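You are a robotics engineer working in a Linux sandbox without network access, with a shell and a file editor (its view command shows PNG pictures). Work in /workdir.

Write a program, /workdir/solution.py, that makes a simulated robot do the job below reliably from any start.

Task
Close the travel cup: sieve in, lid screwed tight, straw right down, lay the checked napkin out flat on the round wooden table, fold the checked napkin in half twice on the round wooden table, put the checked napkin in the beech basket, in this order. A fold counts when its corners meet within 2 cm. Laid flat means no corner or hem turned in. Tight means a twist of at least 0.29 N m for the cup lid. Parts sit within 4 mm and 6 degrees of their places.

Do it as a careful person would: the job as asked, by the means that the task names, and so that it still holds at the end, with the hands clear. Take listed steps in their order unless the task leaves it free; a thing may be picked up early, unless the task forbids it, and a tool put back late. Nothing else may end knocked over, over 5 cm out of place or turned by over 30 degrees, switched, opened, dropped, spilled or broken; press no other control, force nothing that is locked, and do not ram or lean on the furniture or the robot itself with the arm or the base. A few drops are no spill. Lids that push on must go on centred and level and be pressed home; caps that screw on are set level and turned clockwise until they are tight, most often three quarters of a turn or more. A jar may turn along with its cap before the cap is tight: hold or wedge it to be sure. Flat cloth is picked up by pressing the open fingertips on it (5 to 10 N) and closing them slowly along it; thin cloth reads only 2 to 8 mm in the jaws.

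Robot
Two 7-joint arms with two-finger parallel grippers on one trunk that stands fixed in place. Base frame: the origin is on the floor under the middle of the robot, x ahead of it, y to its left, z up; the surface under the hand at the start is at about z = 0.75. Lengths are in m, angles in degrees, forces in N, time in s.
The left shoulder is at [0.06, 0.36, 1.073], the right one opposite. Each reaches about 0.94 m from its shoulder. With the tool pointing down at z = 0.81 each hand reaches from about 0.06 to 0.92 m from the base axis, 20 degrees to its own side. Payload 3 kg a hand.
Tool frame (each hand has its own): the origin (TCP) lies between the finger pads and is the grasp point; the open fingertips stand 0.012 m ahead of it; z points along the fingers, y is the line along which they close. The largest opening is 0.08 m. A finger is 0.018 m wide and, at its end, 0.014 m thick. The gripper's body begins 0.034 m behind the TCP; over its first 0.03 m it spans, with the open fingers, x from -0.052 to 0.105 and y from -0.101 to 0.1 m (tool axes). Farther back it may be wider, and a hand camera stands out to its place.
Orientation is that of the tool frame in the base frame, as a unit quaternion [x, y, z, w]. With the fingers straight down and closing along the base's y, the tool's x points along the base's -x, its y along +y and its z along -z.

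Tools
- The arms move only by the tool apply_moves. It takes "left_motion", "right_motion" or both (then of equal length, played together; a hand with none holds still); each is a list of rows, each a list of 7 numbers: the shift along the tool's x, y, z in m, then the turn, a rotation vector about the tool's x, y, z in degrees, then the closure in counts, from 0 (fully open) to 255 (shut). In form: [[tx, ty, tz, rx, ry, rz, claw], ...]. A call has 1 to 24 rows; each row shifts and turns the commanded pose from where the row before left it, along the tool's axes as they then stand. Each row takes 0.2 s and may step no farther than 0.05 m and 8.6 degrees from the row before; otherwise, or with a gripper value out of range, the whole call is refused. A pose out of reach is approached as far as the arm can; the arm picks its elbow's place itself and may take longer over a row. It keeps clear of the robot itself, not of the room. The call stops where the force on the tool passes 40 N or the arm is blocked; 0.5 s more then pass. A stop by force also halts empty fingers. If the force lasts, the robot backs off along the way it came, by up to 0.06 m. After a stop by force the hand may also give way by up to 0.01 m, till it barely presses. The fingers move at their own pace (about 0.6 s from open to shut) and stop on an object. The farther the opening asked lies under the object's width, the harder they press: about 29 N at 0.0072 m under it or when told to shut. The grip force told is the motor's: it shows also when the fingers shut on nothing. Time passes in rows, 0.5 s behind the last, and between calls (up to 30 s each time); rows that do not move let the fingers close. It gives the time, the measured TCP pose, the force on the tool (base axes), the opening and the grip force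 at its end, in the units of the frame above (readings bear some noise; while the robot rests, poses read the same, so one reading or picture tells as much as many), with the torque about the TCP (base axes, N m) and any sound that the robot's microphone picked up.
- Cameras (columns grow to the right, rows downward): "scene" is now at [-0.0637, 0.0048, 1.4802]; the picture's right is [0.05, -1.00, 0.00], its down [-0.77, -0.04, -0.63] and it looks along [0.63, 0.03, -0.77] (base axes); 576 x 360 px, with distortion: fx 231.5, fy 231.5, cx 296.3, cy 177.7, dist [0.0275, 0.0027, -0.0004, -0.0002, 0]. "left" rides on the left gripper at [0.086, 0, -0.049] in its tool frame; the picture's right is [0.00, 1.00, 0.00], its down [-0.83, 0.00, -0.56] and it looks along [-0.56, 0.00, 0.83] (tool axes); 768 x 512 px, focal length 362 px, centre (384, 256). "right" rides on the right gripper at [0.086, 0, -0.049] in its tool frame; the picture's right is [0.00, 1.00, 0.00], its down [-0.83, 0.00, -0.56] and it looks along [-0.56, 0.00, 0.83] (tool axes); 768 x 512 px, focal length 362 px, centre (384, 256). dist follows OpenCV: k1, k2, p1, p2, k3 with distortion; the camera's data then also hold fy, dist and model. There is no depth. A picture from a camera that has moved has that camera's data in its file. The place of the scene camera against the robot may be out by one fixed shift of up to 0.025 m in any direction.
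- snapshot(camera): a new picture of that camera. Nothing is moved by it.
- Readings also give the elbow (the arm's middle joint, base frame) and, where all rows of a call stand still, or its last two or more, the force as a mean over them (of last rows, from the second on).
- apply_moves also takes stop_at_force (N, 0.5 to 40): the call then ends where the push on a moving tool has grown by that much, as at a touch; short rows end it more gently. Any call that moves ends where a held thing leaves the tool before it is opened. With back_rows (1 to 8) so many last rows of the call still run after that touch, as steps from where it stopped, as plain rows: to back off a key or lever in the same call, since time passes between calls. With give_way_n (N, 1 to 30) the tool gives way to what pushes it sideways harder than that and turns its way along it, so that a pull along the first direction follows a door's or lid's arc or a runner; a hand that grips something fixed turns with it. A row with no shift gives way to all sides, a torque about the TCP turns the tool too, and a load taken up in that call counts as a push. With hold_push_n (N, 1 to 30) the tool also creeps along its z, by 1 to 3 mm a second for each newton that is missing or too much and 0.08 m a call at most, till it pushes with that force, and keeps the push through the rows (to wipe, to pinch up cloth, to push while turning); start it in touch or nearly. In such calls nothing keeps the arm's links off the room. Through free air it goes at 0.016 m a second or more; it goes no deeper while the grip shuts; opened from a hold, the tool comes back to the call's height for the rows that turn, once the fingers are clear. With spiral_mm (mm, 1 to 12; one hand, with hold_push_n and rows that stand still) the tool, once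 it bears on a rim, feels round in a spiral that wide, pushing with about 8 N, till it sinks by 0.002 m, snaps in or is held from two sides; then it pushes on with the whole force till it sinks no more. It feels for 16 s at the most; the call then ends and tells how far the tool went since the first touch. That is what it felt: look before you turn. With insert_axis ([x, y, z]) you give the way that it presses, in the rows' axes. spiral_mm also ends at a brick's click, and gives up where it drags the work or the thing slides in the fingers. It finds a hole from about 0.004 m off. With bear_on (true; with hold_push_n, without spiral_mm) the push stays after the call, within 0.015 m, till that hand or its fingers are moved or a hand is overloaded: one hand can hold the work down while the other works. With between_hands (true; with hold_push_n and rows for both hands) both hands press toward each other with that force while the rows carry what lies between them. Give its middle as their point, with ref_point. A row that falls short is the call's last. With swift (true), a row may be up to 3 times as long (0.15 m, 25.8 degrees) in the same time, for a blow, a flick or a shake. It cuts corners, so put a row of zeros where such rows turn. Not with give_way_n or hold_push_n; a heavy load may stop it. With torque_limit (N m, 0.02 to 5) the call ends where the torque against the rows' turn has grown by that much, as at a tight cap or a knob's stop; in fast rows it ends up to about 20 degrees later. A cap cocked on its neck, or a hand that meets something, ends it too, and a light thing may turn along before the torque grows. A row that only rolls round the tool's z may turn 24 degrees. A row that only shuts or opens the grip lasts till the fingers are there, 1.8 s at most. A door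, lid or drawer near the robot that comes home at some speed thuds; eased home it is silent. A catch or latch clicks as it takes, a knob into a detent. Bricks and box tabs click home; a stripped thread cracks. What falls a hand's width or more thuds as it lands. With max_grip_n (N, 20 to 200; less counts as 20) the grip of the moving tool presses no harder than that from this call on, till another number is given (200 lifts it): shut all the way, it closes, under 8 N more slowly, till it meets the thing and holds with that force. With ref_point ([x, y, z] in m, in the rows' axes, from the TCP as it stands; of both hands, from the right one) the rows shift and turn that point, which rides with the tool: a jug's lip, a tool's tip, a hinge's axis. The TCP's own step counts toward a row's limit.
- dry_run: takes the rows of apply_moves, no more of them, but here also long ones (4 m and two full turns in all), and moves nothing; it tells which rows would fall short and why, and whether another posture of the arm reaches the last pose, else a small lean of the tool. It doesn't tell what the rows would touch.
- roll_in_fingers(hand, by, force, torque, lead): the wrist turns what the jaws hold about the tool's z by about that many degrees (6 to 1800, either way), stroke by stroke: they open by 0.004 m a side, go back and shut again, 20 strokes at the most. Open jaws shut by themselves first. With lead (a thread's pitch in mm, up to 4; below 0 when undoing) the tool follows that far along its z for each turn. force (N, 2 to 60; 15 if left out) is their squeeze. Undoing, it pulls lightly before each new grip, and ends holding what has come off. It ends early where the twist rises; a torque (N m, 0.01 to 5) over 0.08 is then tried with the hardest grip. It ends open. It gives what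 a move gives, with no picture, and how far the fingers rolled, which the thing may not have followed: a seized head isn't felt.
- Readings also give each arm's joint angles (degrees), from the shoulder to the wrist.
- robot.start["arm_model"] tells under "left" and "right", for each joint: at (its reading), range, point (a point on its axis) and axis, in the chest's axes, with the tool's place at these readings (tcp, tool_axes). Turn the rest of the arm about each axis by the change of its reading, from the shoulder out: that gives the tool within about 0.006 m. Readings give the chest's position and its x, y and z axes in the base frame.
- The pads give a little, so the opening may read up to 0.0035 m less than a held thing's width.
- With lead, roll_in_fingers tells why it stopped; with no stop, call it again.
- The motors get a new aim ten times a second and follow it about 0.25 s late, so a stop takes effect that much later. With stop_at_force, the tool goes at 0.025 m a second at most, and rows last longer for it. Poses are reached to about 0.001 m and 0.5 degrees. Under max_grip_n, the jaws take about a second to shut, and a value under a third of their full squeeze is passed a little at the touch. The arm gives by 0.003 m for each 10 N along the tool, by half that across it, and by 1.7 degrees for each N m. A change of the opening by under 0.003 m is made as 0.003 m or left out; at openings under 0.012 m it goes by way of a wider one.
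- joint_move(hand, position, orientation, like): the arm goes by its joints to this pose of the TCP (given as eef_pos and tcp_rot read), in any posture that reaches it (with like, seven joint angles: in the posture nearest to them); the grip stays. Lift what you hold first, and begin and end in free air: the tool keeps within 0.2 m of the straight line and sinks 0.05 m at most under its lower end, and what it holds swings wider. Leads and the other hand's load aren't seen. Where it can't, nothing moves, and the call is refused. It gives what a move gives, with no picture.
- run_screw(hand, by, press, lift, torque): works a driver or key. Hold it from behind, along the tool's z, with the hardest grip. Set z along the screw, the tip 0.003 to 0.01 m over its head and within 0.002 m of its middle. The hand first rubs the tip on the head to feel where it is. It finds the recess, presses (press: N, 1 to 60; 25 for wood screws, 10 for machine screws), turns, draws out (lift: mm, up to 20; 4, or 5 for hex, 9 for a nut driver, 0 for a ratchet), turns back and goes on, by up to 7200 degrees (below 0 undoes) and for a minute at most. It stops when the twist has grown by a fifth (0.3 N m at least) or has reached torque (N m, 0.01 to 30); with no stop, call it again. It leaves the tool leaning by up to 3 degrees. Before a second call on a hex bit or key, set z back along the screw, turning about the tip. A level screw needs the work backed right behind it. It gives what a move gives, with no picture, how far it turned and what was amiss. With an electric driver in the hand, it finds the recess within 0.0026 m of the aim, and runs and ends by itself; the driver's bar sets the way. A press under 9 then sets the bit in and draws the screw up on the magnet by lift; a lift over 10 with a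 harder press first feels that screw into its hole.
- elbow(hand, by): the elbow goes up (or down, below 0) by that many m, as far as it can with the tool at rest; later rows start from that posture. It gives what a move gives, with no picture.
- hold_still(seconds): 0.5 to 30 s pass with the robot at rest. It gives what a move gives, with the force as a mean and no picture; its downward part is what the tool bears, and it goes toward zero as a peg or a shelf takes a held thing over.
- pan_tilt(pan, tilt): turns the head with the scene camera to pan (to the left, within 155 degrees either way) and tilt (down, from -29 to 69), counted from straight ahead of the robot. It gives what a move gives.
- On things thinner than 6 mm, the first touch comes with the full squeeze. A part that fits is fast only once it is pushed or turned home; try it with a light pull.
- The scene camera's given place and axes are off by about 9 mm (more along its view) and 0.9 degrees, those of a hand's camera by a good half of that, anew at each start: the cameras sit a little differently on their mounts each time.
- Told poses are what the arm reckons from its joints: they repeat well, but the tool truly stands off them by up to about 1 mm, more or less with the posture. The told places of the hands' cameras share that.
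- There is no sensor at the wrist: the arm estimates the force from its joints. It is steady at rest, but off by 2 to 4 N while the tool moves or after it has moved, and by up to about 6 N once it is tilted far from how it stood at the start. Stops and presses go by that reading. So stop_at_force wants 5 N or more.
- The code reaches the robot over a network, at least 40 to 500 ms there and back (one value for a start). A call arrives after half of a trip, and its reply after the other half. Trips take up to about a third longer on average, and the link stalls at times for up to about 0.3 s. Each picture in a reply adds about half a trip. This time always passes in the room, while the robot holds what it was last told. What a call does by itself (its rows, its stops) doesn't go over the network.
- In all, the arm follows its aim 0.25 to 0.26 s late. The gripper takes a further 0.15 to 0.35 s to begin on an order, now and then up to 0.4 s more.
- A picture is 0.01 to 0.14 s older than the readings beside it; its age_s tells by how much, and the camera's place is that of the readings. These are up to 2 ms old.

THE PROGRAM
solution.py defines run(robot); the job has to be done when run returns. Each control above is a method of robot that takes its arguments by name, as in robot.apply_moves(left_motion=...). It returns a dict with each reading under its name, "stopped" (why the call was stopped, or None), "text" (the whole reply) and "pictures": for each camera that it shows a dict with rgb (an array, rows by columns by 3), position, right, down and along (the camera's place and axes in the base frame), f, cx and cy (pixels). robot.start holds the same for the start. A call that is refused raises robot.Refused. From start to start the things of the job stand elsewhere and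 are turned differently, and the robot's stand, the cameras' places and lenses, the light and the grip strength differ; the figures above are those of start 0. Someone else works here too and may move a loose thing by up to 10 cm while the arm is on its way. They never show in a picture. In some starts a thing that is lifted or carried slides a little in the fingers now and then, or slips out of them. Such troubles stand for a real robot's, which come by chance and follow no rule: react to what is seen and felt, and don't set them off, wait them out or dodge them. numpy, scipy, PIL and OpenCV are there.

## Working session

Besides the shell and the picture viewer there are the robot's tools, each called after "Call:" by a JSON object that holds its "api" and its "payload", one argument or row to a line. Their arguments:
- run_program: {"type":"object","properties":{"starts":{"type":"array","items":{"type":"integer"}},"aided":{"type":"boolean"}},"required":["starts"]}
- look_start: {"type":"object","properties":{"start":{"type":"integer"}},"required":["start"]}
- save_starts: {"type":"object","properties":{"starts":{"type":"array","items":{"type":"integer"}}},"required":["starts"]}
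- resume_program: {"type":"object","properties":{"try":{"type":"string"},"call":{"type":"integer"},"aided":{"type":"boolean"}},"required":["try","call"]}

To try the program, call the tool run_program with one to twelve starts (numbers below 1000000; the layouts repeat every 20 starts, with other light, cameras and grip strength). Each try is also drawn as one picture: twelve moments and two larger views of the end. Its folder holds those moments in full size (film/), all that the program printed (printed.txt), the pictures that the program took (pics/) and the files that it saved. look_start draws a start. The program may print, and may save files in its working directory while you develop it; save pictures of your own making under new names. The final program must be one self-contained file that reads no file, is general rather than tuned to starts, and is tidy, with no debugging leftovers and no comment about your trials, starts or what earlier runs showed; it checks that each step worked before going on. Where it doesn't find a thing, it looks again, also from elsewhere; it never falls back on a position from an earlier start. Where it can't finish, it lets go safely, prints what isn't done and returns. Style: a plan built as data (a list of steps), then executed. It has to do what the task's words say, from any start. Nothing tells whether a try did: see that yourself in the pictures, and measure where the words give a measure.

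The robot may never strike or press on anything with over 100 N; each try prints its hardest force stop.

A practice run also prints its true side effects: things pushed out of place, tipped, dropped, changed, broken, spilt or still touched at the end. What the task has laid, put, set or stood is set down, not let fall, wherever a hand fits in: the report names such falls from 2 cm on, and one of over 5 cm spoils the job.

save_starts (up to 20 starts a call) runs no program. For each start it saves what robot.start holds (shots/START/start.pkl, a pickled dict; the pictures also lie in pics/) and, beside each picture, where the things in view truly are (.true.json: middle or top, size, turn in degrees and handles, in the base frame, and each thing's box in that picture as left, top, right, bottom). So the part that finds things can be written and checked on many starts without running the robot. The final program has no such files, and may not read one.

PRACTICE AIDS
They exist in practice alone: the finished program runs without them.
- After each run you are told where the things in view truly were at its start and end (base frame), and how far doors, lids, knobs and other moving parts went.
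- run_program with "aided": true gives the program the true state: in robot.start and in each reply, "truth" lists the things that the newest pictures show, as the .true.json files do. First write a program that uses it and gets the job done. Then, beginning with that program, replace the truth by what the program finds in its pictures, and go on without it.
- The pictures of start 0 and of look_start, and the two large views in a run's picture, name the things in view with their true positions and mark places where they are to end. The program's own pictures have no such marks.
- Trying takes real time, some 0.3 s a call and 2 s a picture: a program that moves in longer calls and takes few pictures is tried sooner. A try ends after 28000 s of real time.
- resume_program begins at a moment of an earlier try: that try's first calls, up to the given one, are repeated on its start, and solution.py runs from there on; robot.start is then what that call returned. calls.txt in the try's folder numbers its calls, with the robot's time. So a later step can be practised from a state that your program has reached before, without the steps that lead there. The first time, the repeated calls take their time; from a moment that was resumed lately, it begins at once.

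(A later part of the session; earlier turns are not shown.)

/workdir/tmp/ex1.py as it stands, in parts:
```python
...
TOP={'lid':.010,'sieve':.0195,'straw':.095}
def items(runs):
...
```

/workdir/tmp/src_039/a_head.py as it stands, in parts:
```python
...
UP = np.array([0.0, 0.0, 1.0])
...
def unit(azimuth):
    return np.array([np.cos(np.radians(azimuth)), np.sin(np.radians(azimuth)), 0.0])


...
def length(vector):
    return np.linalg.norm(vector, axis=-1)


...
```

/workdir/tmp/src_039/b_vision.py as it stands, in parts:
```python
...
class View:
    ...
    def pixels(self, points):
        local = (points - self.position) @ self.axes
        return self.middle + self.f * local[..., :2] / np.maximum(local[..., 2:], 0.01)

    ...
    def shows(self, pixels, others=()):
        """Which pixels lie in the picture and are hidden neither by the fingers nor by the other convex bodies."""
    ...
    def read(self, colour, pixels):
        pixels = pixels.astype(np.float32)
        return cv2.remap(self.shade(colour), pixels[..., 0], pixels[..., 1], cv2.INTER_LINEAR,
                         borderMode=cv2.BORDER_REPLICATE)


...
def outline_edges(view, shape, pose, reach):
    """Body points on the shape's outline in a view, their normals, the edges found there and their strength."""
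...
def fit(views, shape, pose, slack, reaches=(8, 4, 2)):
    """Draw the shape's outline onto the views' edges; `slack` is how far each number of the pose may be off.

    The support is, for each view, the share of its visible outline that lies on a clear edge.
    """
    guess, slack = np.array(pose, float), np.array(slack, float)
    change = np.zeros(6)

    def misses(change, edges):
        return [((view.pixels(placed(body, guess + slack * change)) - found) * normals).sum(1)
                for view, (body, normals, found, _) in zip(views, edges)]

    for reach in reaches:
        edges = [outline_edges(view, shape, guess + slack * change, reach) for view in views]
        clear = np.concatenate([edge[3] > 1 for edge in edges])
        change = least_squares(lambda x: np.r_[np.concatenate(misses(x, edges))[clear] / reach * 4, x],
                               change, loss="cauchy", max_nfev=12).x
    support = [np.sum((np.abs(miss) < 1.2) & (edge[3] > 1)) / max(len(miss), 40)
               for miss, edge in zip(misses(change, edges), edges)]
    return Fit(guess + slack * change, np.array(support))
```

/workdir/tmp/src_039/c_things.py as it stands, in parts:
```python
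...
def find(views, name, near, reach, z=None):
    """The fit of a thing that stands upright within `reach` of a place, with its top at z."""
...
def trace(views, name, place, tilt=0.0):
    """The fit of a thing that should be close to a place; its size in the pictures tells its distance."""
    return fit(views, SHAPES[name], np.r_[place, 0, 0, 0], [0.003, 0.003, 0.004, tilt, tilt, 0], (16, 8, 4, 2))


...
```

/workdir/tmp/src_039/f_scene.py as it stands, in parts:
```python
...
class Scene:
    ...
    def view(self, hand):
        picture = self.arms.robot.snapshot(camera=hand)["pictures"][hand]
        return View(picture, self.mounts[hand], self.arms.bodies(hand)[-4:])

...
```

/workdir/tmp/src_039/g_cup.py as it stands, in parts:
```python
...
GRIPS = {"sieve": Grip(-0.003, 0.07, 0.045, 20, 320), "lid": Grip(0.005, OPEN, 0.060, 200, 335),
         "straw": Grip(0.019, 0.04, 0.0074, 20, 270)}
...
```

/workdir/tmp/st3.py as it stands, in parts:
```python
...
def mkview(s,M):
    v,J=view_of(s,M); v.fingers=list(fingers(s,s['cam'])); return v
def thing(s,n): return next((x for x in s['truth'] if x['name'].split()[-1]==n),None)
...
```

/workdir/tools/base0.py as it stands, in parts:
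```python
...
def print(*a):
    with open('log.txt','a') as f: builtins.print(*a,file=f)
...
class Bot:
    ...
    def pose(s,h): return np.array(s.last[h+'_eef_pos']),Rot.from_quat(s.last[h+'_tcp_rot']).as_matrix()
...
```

View /workdir/tmp/m.png

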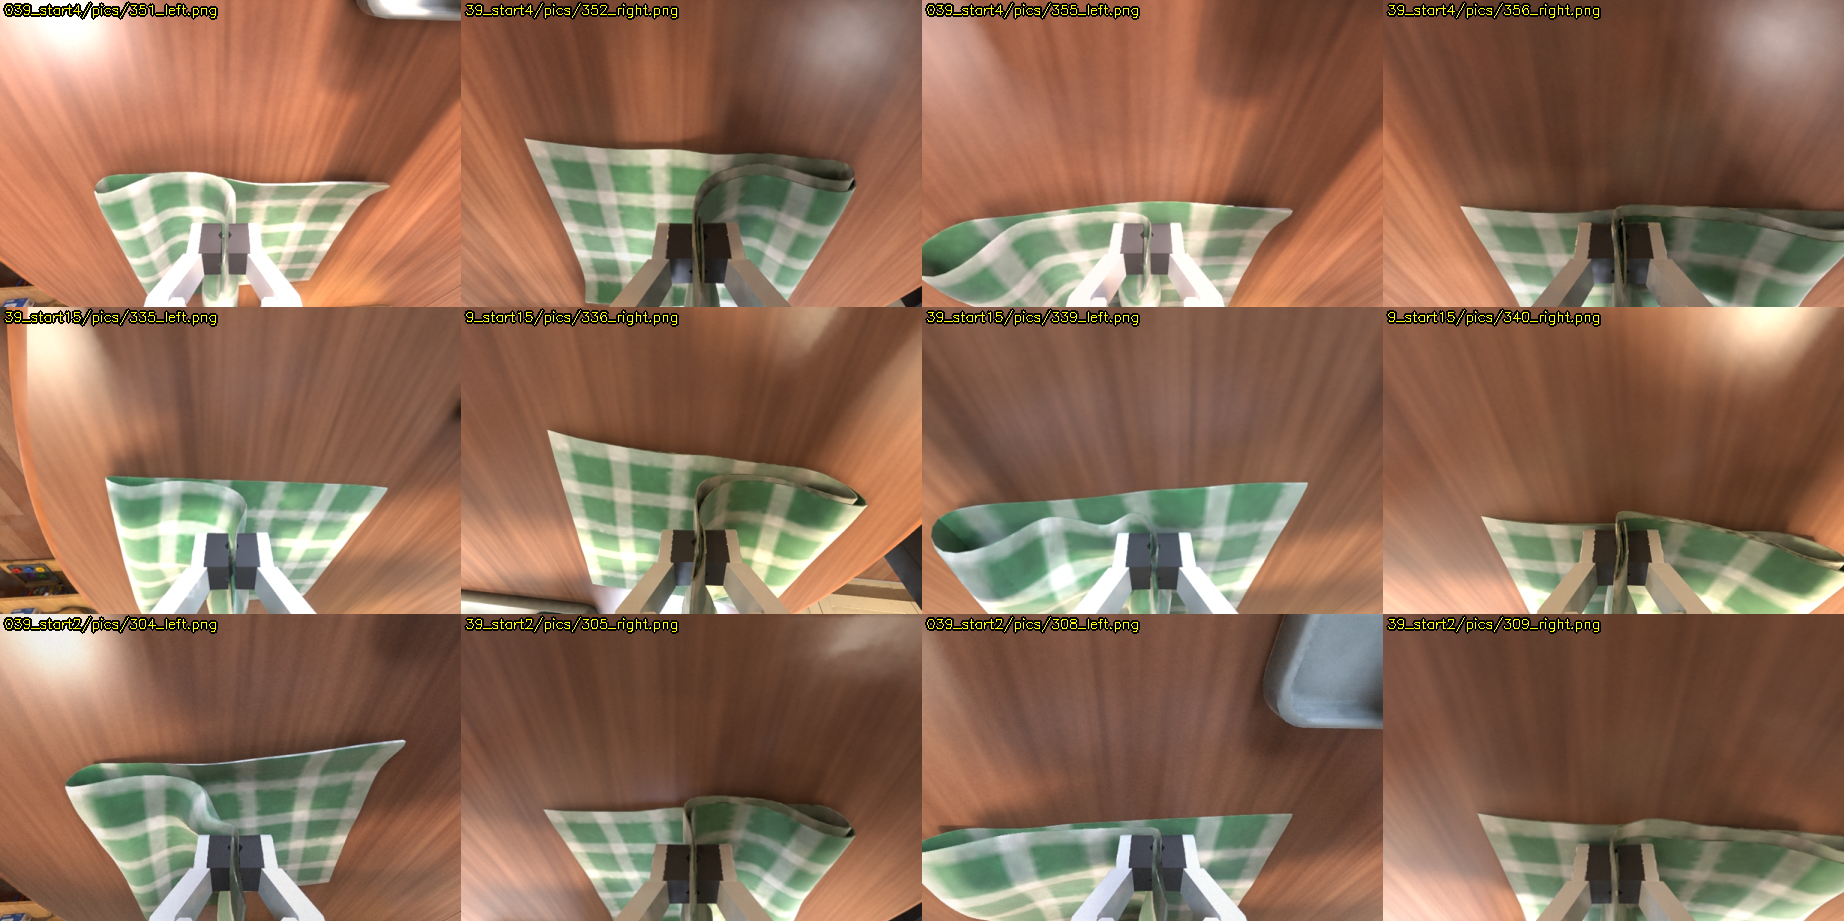

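```bash
cd /workdir; cat > tmp/ex2.py <<'E'
exec(open('/workdir/tmp/ex1.py').read().split("def one(a):")[0])
def one(a):
    d,M,s,step=a; name='lid' if step=='tight' or s['tag'].startswith('expect<insert') else step; x=thing(s,name)
    if x is None or x['tilt']>5: return None
    place=np.array(x['centre'])+TOP[name]*UP; v=mkview(s,M); rng=np.random.default_rng(s['call']); out=[]
    if s['tag'].startswith('expect'):
        kind=name+('-close' if s['right_eef_pos'][2]-place[2]<.01 else '-above')
        if abs(s['right_eef_pos'][0]-place[0])+abs(s['right_eef_pos'][1]-place[1])>.02: return None
        for r in (0,.012,.02,.04):
            p=place+r*unit(rng.uniform(0,360))
            f=trace([v],'straw shaft',p) if name=='straw' and not v.shows(v.pixels(p)) else find([v],name,p,.01,p[2])
            out.append((f.support[0],length((f.pose[:3]-p)[:2])))
        return kind,d[-7:],s['call'],out
    hand=np.array(s['right_eef_pos']); f=trace([v],name,hand+GRIPS[name].depth*UP,1.5)
    return name+'-held',d[-7:],s['call'],[(f.support[0],length((f.pose[:3]-place)[:2])),(abs(length(f.pose[3:5])-x['tilt']),f.pose[2]-place[2])]
if __name__=='__main__':
    with Pool(2) as p: out=[o for o in p.map(one,[a for a in items(['039','032']) if a[2]['tag'].startswith(('expect','seat'))]) if o]
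    for k in sorted({o[0] for o in out}):
        A=np.array([o[3] for o in out if o[0]==k]); print(k,len(A),'pos support',np.round(np.sort(A[:,0,0])[:4],2),'off',R(np.sort(A[:,0,1])[-3:]),end=' ')
        if 'held' in k: print('tilt err',np.round(np.sort(A[:,1,0])[-3:],1),'z',R(np.sort(A[:,1,1])[[0,-1]]))
        else: print('neg',[np.round(np.sort(A[:,i,0]*(A[:,i,1]<.006))[-2:],2).tolist() for i in(1,2,3)])
E
python3 tmp/ex2.py; cp src/b_vision.py tmp/b_old.py; python3 - <<'E'
s=open('/workdir/src/b_vision.py').read()
s=s.replace("""    for reach in reaches:
        edges = [outline_edges(view, shape, guess + slack * change, reach) for view in views]
""","""    for reach in np.maximum(reaches, 1.7 * leeway):
        edges = [outline_edges(view, shape, guess + slack * change, reach) for view in views]
""").replace("""    change = np.zeros(6)

    def misses(change, edges):""","""    change, nearest = np.zeros(6), min(length(view.position - guess[:3]) for view in views)
    leeway = max(1.2, shape.step * 0.8 * views[0].f / nearest) if shape.step <= 0.001 else 1.2

    def misses(change, edges):""").replace("np.abs(miss) < 1.2","np.abs(miss) < leeway")
open('/workdir/src/b_vision.py','w').write(s)
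E
python3 tmp/ex2.py
```

```text
lid-above 114 pos support [0.57 0.57 0.62 0.65] off [3, 3, 3] neg [[0.0, 0.0], [0.0, 0.0], [0.0, 0.0]]
lid-close 25 pos support [0.43 0.43 0.43 0.43] off [3, 4, 4] neg [[0.0, 0.0], [0.0, 0.0], [0.0, 0.0]]
lid-held 30 pos support [0.85 0.87 0.88 0.89] off [2, 2, 2] tilt err [1.7 1.8 2. ] z [-1, 2]
sieve-above 31 pos support [0.14 0.59 0.76 0.81] off [6, 6, 13] neg [[0.0, 0.0], [0.0, 0.0], [0.0, 0.0]]
sieve-close 29 pos support [0.56 0.62 0.64 0.66] off [3, 7, 7] neg [[0.0, 1.0], [0.0, 0.0], [0.27, 0.36]]
sieve-held 40 pos support [0.33 0.51 0.63 0.75] off [6, 6, 6] tilt err [ 2.5  4.2 14.2] z [-1, 7]
straw-above 41 pos support [1. 1. 1. 1.] off [3, 3, 4] neg [[0.0, 0.0], [0.0, 0.38], [0.65, 0.68]]
straw-close 17 pos support [0.62 0.74 0.77 0.8 ] off [3, 4, 6] neg [[0.5, 0.69], [0.32, 0.4], [0.63, 0.78]]
lid-above 114 pos support [0.76 0.76 0.77 0.77] off [2, 3, 3] neg [[0.0, 0.0], [0.0, 0.0], [0.0, 0.0]]
lid-close 25 pos support [0.49 0.51 0.52 0.55] off [3, 3, 4] neg [[0.0, 0.0], [0.0, 0.0], [0.0, 0.0]]
lid-held 30 pos support [0.92 0.93 0.94 0.95] off [2, 2, 2] tilt err [1.6 1.6 2. ] z [-1, 2]
sieve-above 31 pos support [0.16 0.92 0.92 0.92] off [6, 6, 13] neg [[0.0, 0.0], [0.0, 0.0], [0.0, 0.0]]
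sieve-close 29 pos support [0.76 0.77 0.8  0.85] off [3, 7, 7] neg [[0.0, 1.0], [0.0, 0.0], [0.38, 0.39]]
sieve-held 40 pos support [0.41 0.66 0.73 0.76] off [6, 6, 6] tilt err [ 2.1  4.7 14.8] z [-2, 7]
straw-above 41 pos support [1. 1. 1. 1.] off [3, 3, 4] neg [[0.0, 0.0], [0.0, 0.37], [0.65, 0.7]]
straw-close 17 pos support [0.76 0.93 0.94 0.94] off [3, 3, 6] neg [[0.57, 0.7], [0.44, 0.48], [0.67, 0.72]]
```

```bash
cd /workdir; ls; wc -l src/*; cat tools/build.sh; cat src/a_head.py src/b_vision.py
```

```text
__pycache__
pics
runs
shots
solution.py
src
start0
tmp
tools
    87 src/a_head.py
   259 src/b_vision.py
    59 src/c_things.py
   142 src/d_napkin.py
   218 src/e_arms.py
   137 src/f_scene.py
   283 src/g_cup.py
   623 src/h_cloth.py
    53 src/y_plan.py
    69 src/z_practice.py
  1930 total
#!/bin/bash
# build.sh [experiment file] : solution.py from src parts (+ practice wrapper and experiment)
cd /workdir
if [ -n "$1" ]; then cat src/[a-y]_*.py src/z_practice.py $1 > solution.py; else cat src/[a-y]_*.py > solution.py; fi
python3 -m py_compile solution.py && wc -l solution.py
"""Close the travel cup, then flatten, fold and stow the checked napkin.

Lengths are in metres, angles in degrees, forces in newtons, places in the base frame.
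"""
import itertools
import re
from collections import Counter, namedtuple
from contextlib import suppress
from functools import partial

import cv2
import numpy as np
from scipy import ndimage
from scipy.optimize import differential_evolution, least_squares
from scipy.sparse import coo_matrix
from scipy.sparse.csgraph import connected_components
from scipy.spatial.transform import Rotation

TABLE = 0.75
UP = np.array([0.0, 0.0, 1.0])
HANDS = ("left", "right")
SIDE = {"left": 1, "right": -1}


class Failed(Exception):
    """A step did not come out as it should."""


# ---------------------------------------------------------------- geometry

def unit(azimuth):
    return np.array([np.cos(np.radians(azimuth)), np.sin(np.radians(azimuth)), 0.0])


def heading(vector):
    return np.degrees(np.arctan2(vector[1], vector[0]))


def wrap(angle, middle=0.0, period=360.0):
    return (angle - middle + period / 2) % period - period / 2 + middle


def at(point, z=0.0):
    """The point at another height."""
    return np.array([point[0], point[1], z])


def length(vector):
    return np.linalg.norm(vector, axis=-1)


def normed(vector):
    return vector / np.maximum(length(vector), 1e-12)[..., None]


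def box_distance(beyond):
    """The signed distance from a box, given how far a point lies beyond its faces along each axis."""
    return length(np.maximum(beyond, 0)) + np.minimum(beyond.max(-1), 0)


def circles(*rings, count=48):
    """Points on level circles about the z axis, each given as (radius, height)."""
    return np.array([radius * unit(a) + z * UP for radius, z in rings for a in np.arange(count) * 360 / count])


def rectangle(long, wide, rounding):
    """Points on the corners of a level, rounded rectangle."""
    arc = circles((rounding, 0.0), count=16)
    shifts = [(x * (long / 2 - rounding), y * (wide / 2 - rounding), 0) for x in (-1, 1) for y in (-1, 1)]
    return np.vstack([arc + shift for shift in shifts])


def placed(points, pose):
    """The points of a body at a pose: a shift and a rotation vector in degrees."""
    return Rotation.from_rotvec(pose[3:], degrees=True).apply(points) + pose[:3]


def hull(points, flat, count):
    """Evenly spread points and outward normals of the convex outline of `flat`, the 2-d image of `points`."""
    order = cv2.convexHull(flat.astype(np.float32), returnPoints=False)[:, 0]
    order = np.r_[order, order[0]]
    sides = np.diff(flat[order], axis=0)
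    run = np.r_[0, np.cumsum(length(sides))]
    marks = (np.arange(count) + 0.5) / count * run[-1]
    normals = normed(sides[np.searchsorted(run, marks) - 1] @ [[0, -1], [1, 0]])
    return np.stack([np.interp(marks, run, column) for column in points[order].T], 1), normals


# ---------------------------------------------------------------- pictures

# The middles of the open fingers' pads in the tool's axes, and the right one's outline in pixel rows and columns.
PAD_PLACES = np.array([[-0.0005, -0.044, 0.0027], [-0.0005, 0.044, 0.0027]])
PAD_OUTLINE = np.array([[-46, -23], [-46, 20], [14, 53], [52, 23], [52, -10], [-3, -31], [-25, -32]])


class View:
    """A picture with its camera.

    `mount` is the camera's shift and turn from where it is said to be; `fingers` are convex bodies in front of it.
    """

    def __init__(self, picture, mount=np.zeros(6), fingers=()):
        self.picture, self.fingers = picture, list(fingers)
        self.rgb = np.asarray(picture["rgb"])
        self.f, self.middle = picture["f"], np.array([picture["cx"], picture["cy"]]) - 0.5
        told = np.stack([picture["right"], picture["down"], picture["along"]], 1)
        self.position = picture["position"] + told @ mount[:3]
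        self.axes = told @ Rotation.from_rotvec(mount[3:]).as_matrix()
        self.shades = {}

    def pixels(self, points):
        local = (points - self.position) @ self.axes
        return self.middle + self.f * local[..., :2] / np.maximum(local[..., 2:], 0.01)

    def rays(self, pixels):
        flat = (pixels - self.middle) / self.f
        return normed(np.concatenate([flat, np.ones_like(flat[..., :1])], -1) @ self.axes.T)

    def points(self, pixels, z):
        """Where the rays of these pixels pass the height z."""
        rays = self.rays(pixels)
        return self.position + rays * (z - self.position[2]) / np.minimum(rays[..., 2:], -0.01)

    def shows(self, pixels, others=()):
        """Which pixels lie in the picture and are hidden neither by the fingers nor by the other convex bodies."""
        clear = np.zeros(self.rgb.shape[:2], np.uint8)
        clear[3:-3, 3:-3] = 1
        for body in self.fingers + list(others):
            if ((body - self.position) @ self.axes[:, 2] > 0.01).all():
                cv2.fillConvexPoly(clear, cv2.convexHull(self.pixels(body).astype(np.int32)), 0)
        columns, rows = np.moveaxis(np.clip(np.rint(pixels), 0, np.array(clear.shape[::-1]) - 1).astype(int), -1, 0)
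        return clear[rows, columns] > 0

    def shade(self, colour):
        if colour not in self.shades:
            smooth = cv2.GaussianBlur(np.float32(self.rgb), (0, 0), 0.7)
            self.shades[colour] = colour(*np.moveaxis(smooth + 6, 2, 0))
        return self.shades[colour]

    def read(self, colour, pixels):
        pixels = pixels.astype(np.float32)
        return cv2.remap(self.shade(colour), pixels[..., 0], pixels[..., 1], cv2.INTER_LINEAR,
                         borderMode=cv2.BORDER_REPLICATE)


def dark(r, g, b):
    return -0.4 * np.log(r + g + b)


def light(r, g, b):
    return -dark(r, g, b)


def teal(r, g, b):
    return (np.minimum(g, 1.1 * b) - r - np.abs(g - b)) / (r + g + b)


def yellow(r, g, b):
    return (2 * np.minimum(r, g) - b - np.maximum(r, g)) / (r + g + b)


def orange(r, g, b):
    return (np.min([r - g, g - 0.6 * b, 2.5 * r - 3.5 * g], 0) - b) / (r + g + b)


def grey(r, g, b):
    return (np.minimum(b, g) - np.maximum(r, g)) / (r + g + b)


def green(r, g, b):
    return (g - np.maximum(r, b)) / (r + g + b)


def pale(r, g, b):
    return (2 * g - r - b) / (r + g + b)


def unwooden(r, g, b):
    return 0.7 * (g - r) / (r + g + b)


def grid(centre, reach, step):
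    """A level square of points round the centre; rows run along x and columns along y."""
    marks = np.arange(-reach, reach + step / 2, step)
    return centre + np.stack(np.meshgrid(marks, marks, [0.0], indexing="ij"), -1)[:, :, 0]


def feature_tracks(views):
    """Features that several views share, as (view number, track number, pixel) arrays."""
    sift = cv2.SIFT_create(2500, contrastThreshold=0.008, edgeThreshold=20)
    pixels, looks = [], []
    for view in views:
        keys, described = sift.detectAndCompute(view.rgb.mean(2).astype(np.uint8), None)
        pixels.append(np.array([key.pt for key in keys]) - 0.25)
        looks.append(np.sqrt(described / described.sum(1, keepdims=True)))
    first = np.cumsum([0] + [len(p) for p in pixels])
    links = []
    for i, j in itertools.combinations(range(len(views)), 2):
        pairs = np.array([(best.queryIdx, best.trainIdx) for best, other in cv2.BFMatcher().knnMatch(
            looks[i], looks[j], k=2) if best.distance < 0.8 * other.distance], int).reshape(-1, 2)
        a, b = pixels[i][pairs[:, 0]], pixels[j][pairs[:, 1]]
        p, q, base = views[i].rays(a), views[j].rays(b), views[j].position - views[i].position
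        n, m = np.cross(base, p), np.cross(base, q)
        coplanar = np.abs((n * q).sum(1)) < 0.05 * np.hypot(length(n), length(m))
        ahead = (n * np.cross(p, q)).sum(1) > 0
        links.append(pairs[coplanar & ahead & (length(a - b) > 5)] + [first[i], first[j]])
    links = np.vstack(links)
    track = connected_components(coo_matrix((np.ones(len(links)), links.T), (first[-1],) * 2), directed=False)[1]
    seen_in = np.repeat(np.arange(len(views)), np.diff(first))
    members = np.bincount(track)
    distinct = np.bincount(np.unique(track * len(views) + seen_in) // len(views))
    keep = ((members >= 2) & (members == distinct))[track]
    return seen_in[keep], np.unique(track[keep], return_inverse=True)[1], np.vstack(pixels)[keep]


def nearest_points(origins, rays, group):
    """For each group of rays, the point that lies nearest to them all."""
    across = np.eye(3) - rays[:, :, None] * rays[:, None, :]
    sums = np.zeros((group.max() + 1, 3, 3)) + 1e-9 * np.eye(3)
    pulls = np.zeros((group.max() + 1, 3))
    np.add.at(sums, group, across)
    np.add.at(pulls, group, np.einsum("nij,nj->ni", across, origins))
    return np.linalg.solve(sums, pulls[..., None])[..., 0]


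def edge_slopes(shade, contrast):
    """The direction in which a shade falls at each cell, cut short where it falls only a little."""
    slopes = np.array(np.gradient(cv2.GaussianBlur(shade, (0, 0), 1.0)))
    return -slopes / (np.hypot(*slopes) + contrast / 3)


def best_outline(slopes, outlines):
    """Which of the convex outlines, given in cells about their middle, lies best on edges, and at which cell."""
    size, best = int(max(length(outline).max() for outline in outlines)) + 2, (-np.inf, 0, None)
    for index, outline in enumerate(outlines):
        rim, normals = hull(outline, outline, 8 * size)
        score = 0
        for axis in (0, 1):
            kernel = np.zeros((2 * size + 1,) * 2, np.float32)
            np.add.at(kernel, tuple(np.rint(rim).astype(int).T + size), normals[:, axis] / len(rim))
            score = score + cv2.filter2D(np.float32(slopes[axis]), -1, kernel, borderType=cv2.BORDER_CONSTANT)
        if score.max() > best[0]:
            best = (score.max(), index, np.unravel_index(score.argmax(), score.shape))
    return best[1:]


def pad_pixels(views, pads):
    """Where the pads of the open fingers show in a hand camera's pictures."""
    still = View(dict(views[0].picture, rgb=np.median([view.rgb for view in views], 0)))
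    slopes, found = edge_slopes(still.shade(dark), 0.03), []
    for column, row in still.pixels(pads).astype(int):
        outline = PAD_OUTLINE * (1, np.sign(column - still.middle[0]))
        window = slopes[:, row - 120:, column - 140:column + 140]
        _, cell = best_outline(window, [scale * outline for scale in np.arange(0.76, 1.3, 0.02)])
        found.append((column - 140 + cell[1], row - 120 + cell[0]))
    return np.array(found)


def calibrate(views, pads):
    """The mount of a hand camera that makes its views of the room agree, and how many features bear it out.

    `pads` are the places of the hand's finger pads at the first view.
    """
    seen_in, track, pixels = feature_tracks(views)
    origins = np.array([view.position for view in views])[seen_in]
    axes = np.array([view.axes for view in views])[seen_in]
    flat = (pixels - views[0].middle) / views[0].f
    local, pads_seen = normed(np.c_[flat, np.ones(len(flat))]), pad_pixels(views, pads)

    def misses(mount, keep):
        origin = origins[keep] + axes[keep] @ mount[:3]
        turned = axes[keep] @ Rotation.from_rotvec(mount[3:]).as_matrix()
        points = nearest_points(origin, np.einsum("nij,nj->ni", turned, local[keep]), track[keep])
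        seen = np.einsum("nji,nj->ni", turned, points[track[keep]] - origin)
        return views[0].f * (seen[:, :2] / seen[:, 2:] - flat[keep])

    def near_misses(mount):
        return np.r_[(View(views[0].picture, mount).pixels(pads) - pads_seen).ravel(), mount / likely]

    likely = np.repeat([0.005, 0.01], 3)
    mount = least_squares(near_misses, np.zeros(6), x_scale=likely).x
    for gate in (20, 4, 2):
        worst = np.zeros(track.max() + 1)
        np.maximum.at(worst, track, length(misses(mount, track >= 0)))
        keep = worst[track] < gate
        mount = least_squares(lambda x: np.r_[misses(x, keep).ravel(), np.tile(near_misses(x), 100) / 10], mount,
                              loss="cauchy", f_scale=gate / 4, x_scale=likely, max_nfev=15).x
    return mount, keep.sum()


Shape = namedtuple("Shape", "points colour contrast step samples", defaults=(0.03, 0.001, 160))
Fit = namedtuple("Fit", "pose support")


def match(views, shape, centre, reach, turns=(0,)):
    """The pose near `centre`, at its height, where the shape's outline agrees best with the views' edges."""
    ground = grid(centre, reach + length(shape.points[:, :2]).max(), shape.step)
    slopes, cover = 0, 0.7
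    for view in views:
        pixels = view.pixels(ground)
        shown = view.shows(pixels)
        slopes, cover = slopes + shown * edge_slopes(view.read(shape.colour, pixels), shape.contrast), cover + shown
    outlines = [placed(shape.points, [0, 0, 0, 0, 0, turn])[:, :2] / shape.step for turn in turns]
    index, cell = best_outline(slopes / cover, outlines)
    return np.r_[ground[cell], 0, 0, turns[index]]


def outline_edges(view, shape, pose, reach):
    """Body points on the shape's outline in a view, their normals, the edges found there and their strength."""
    below = placed(shape.points, pose) - view.position
    body, outward = hull(shape.points, below[:, :2] / np.maximum(-below[:, 2:], 0.005), shape.samples)
    points = placed(body, pose)
    pixels = view.pixels(points)
    along = view.pixels(points + 1e-4 * outward @ [[0, 1, 0], [-1, 0, 0]]) - pixels
    normals = normed(along @ [[0, 1], [-1, 0]])
    offsets = np.arange(-reach - 1, reach + 1.1, 0.25)
    profile = view.read(shape.colour, pixels[:, None] + offsets[:, None] * normals[:, None])
    fall = ndimage.gaussian_filter1d(profile[:, :-8] - profile[:, 8:], 2, axis=1)
    peak = (fall * np.exp(-0.5 * (offsets[4:-4] / reach) ** 2)).argmax(1)
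    strength = fall[np.arange(len(peak)), peak] / shape.contrast
    shown = view.shows(pixels)
    return body[shown], normals[shown], (pixels + offsets[4:-4][peak, None] * normals)[shown], strength[shown]


def fit(views, shape, pose, slack, reaches=(8, 4, 2)):
    """Draw the shape's outline onto the views' edges; `slack` is how far each number of the pose may be off.

    The support is, for each view, the share of its visible outline that lies on a clear edge.
    """
    guess, slack = np.array(pose, float), np.array(slack, float)
    change, nearest = np.zeros(6), min(length(view.position - guess[:3]) for view in views)
    leeway = max(1.2, shape.step * 0.8 * views[0].f / nearest) if shape.step <= 0.001 else 1.2

    def misses(change, edges):
        return [((view.pixels(placed(body, guess + slack * change)) - found) * normals).sum(1)
                for view, (body, normals, found, _) in zip(views, edges)]

    for reach in np.maximum(reaches, 1.7 * leeway):
        edges = [outline_edges(view, shape, guess + slack * change, reach) for view in views]
        clear = np.concatenate([edge[3] > 1 for edge in edges])
        change = least_squares(lambda x: np.r_[np.concatenate(misses(x, edges))[clear] / reach * 4, x],
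                               change, loss="cauchy", max_nfev=12).x
    support = [np.sum((np.abs(miss) < leeway) & (edge[3] > 1)) / max(len(miss), 40)
               for miss, edge in zip(misses(change, edges), edges)]
    return Fit(guess + slack * change, np.array(support))
```

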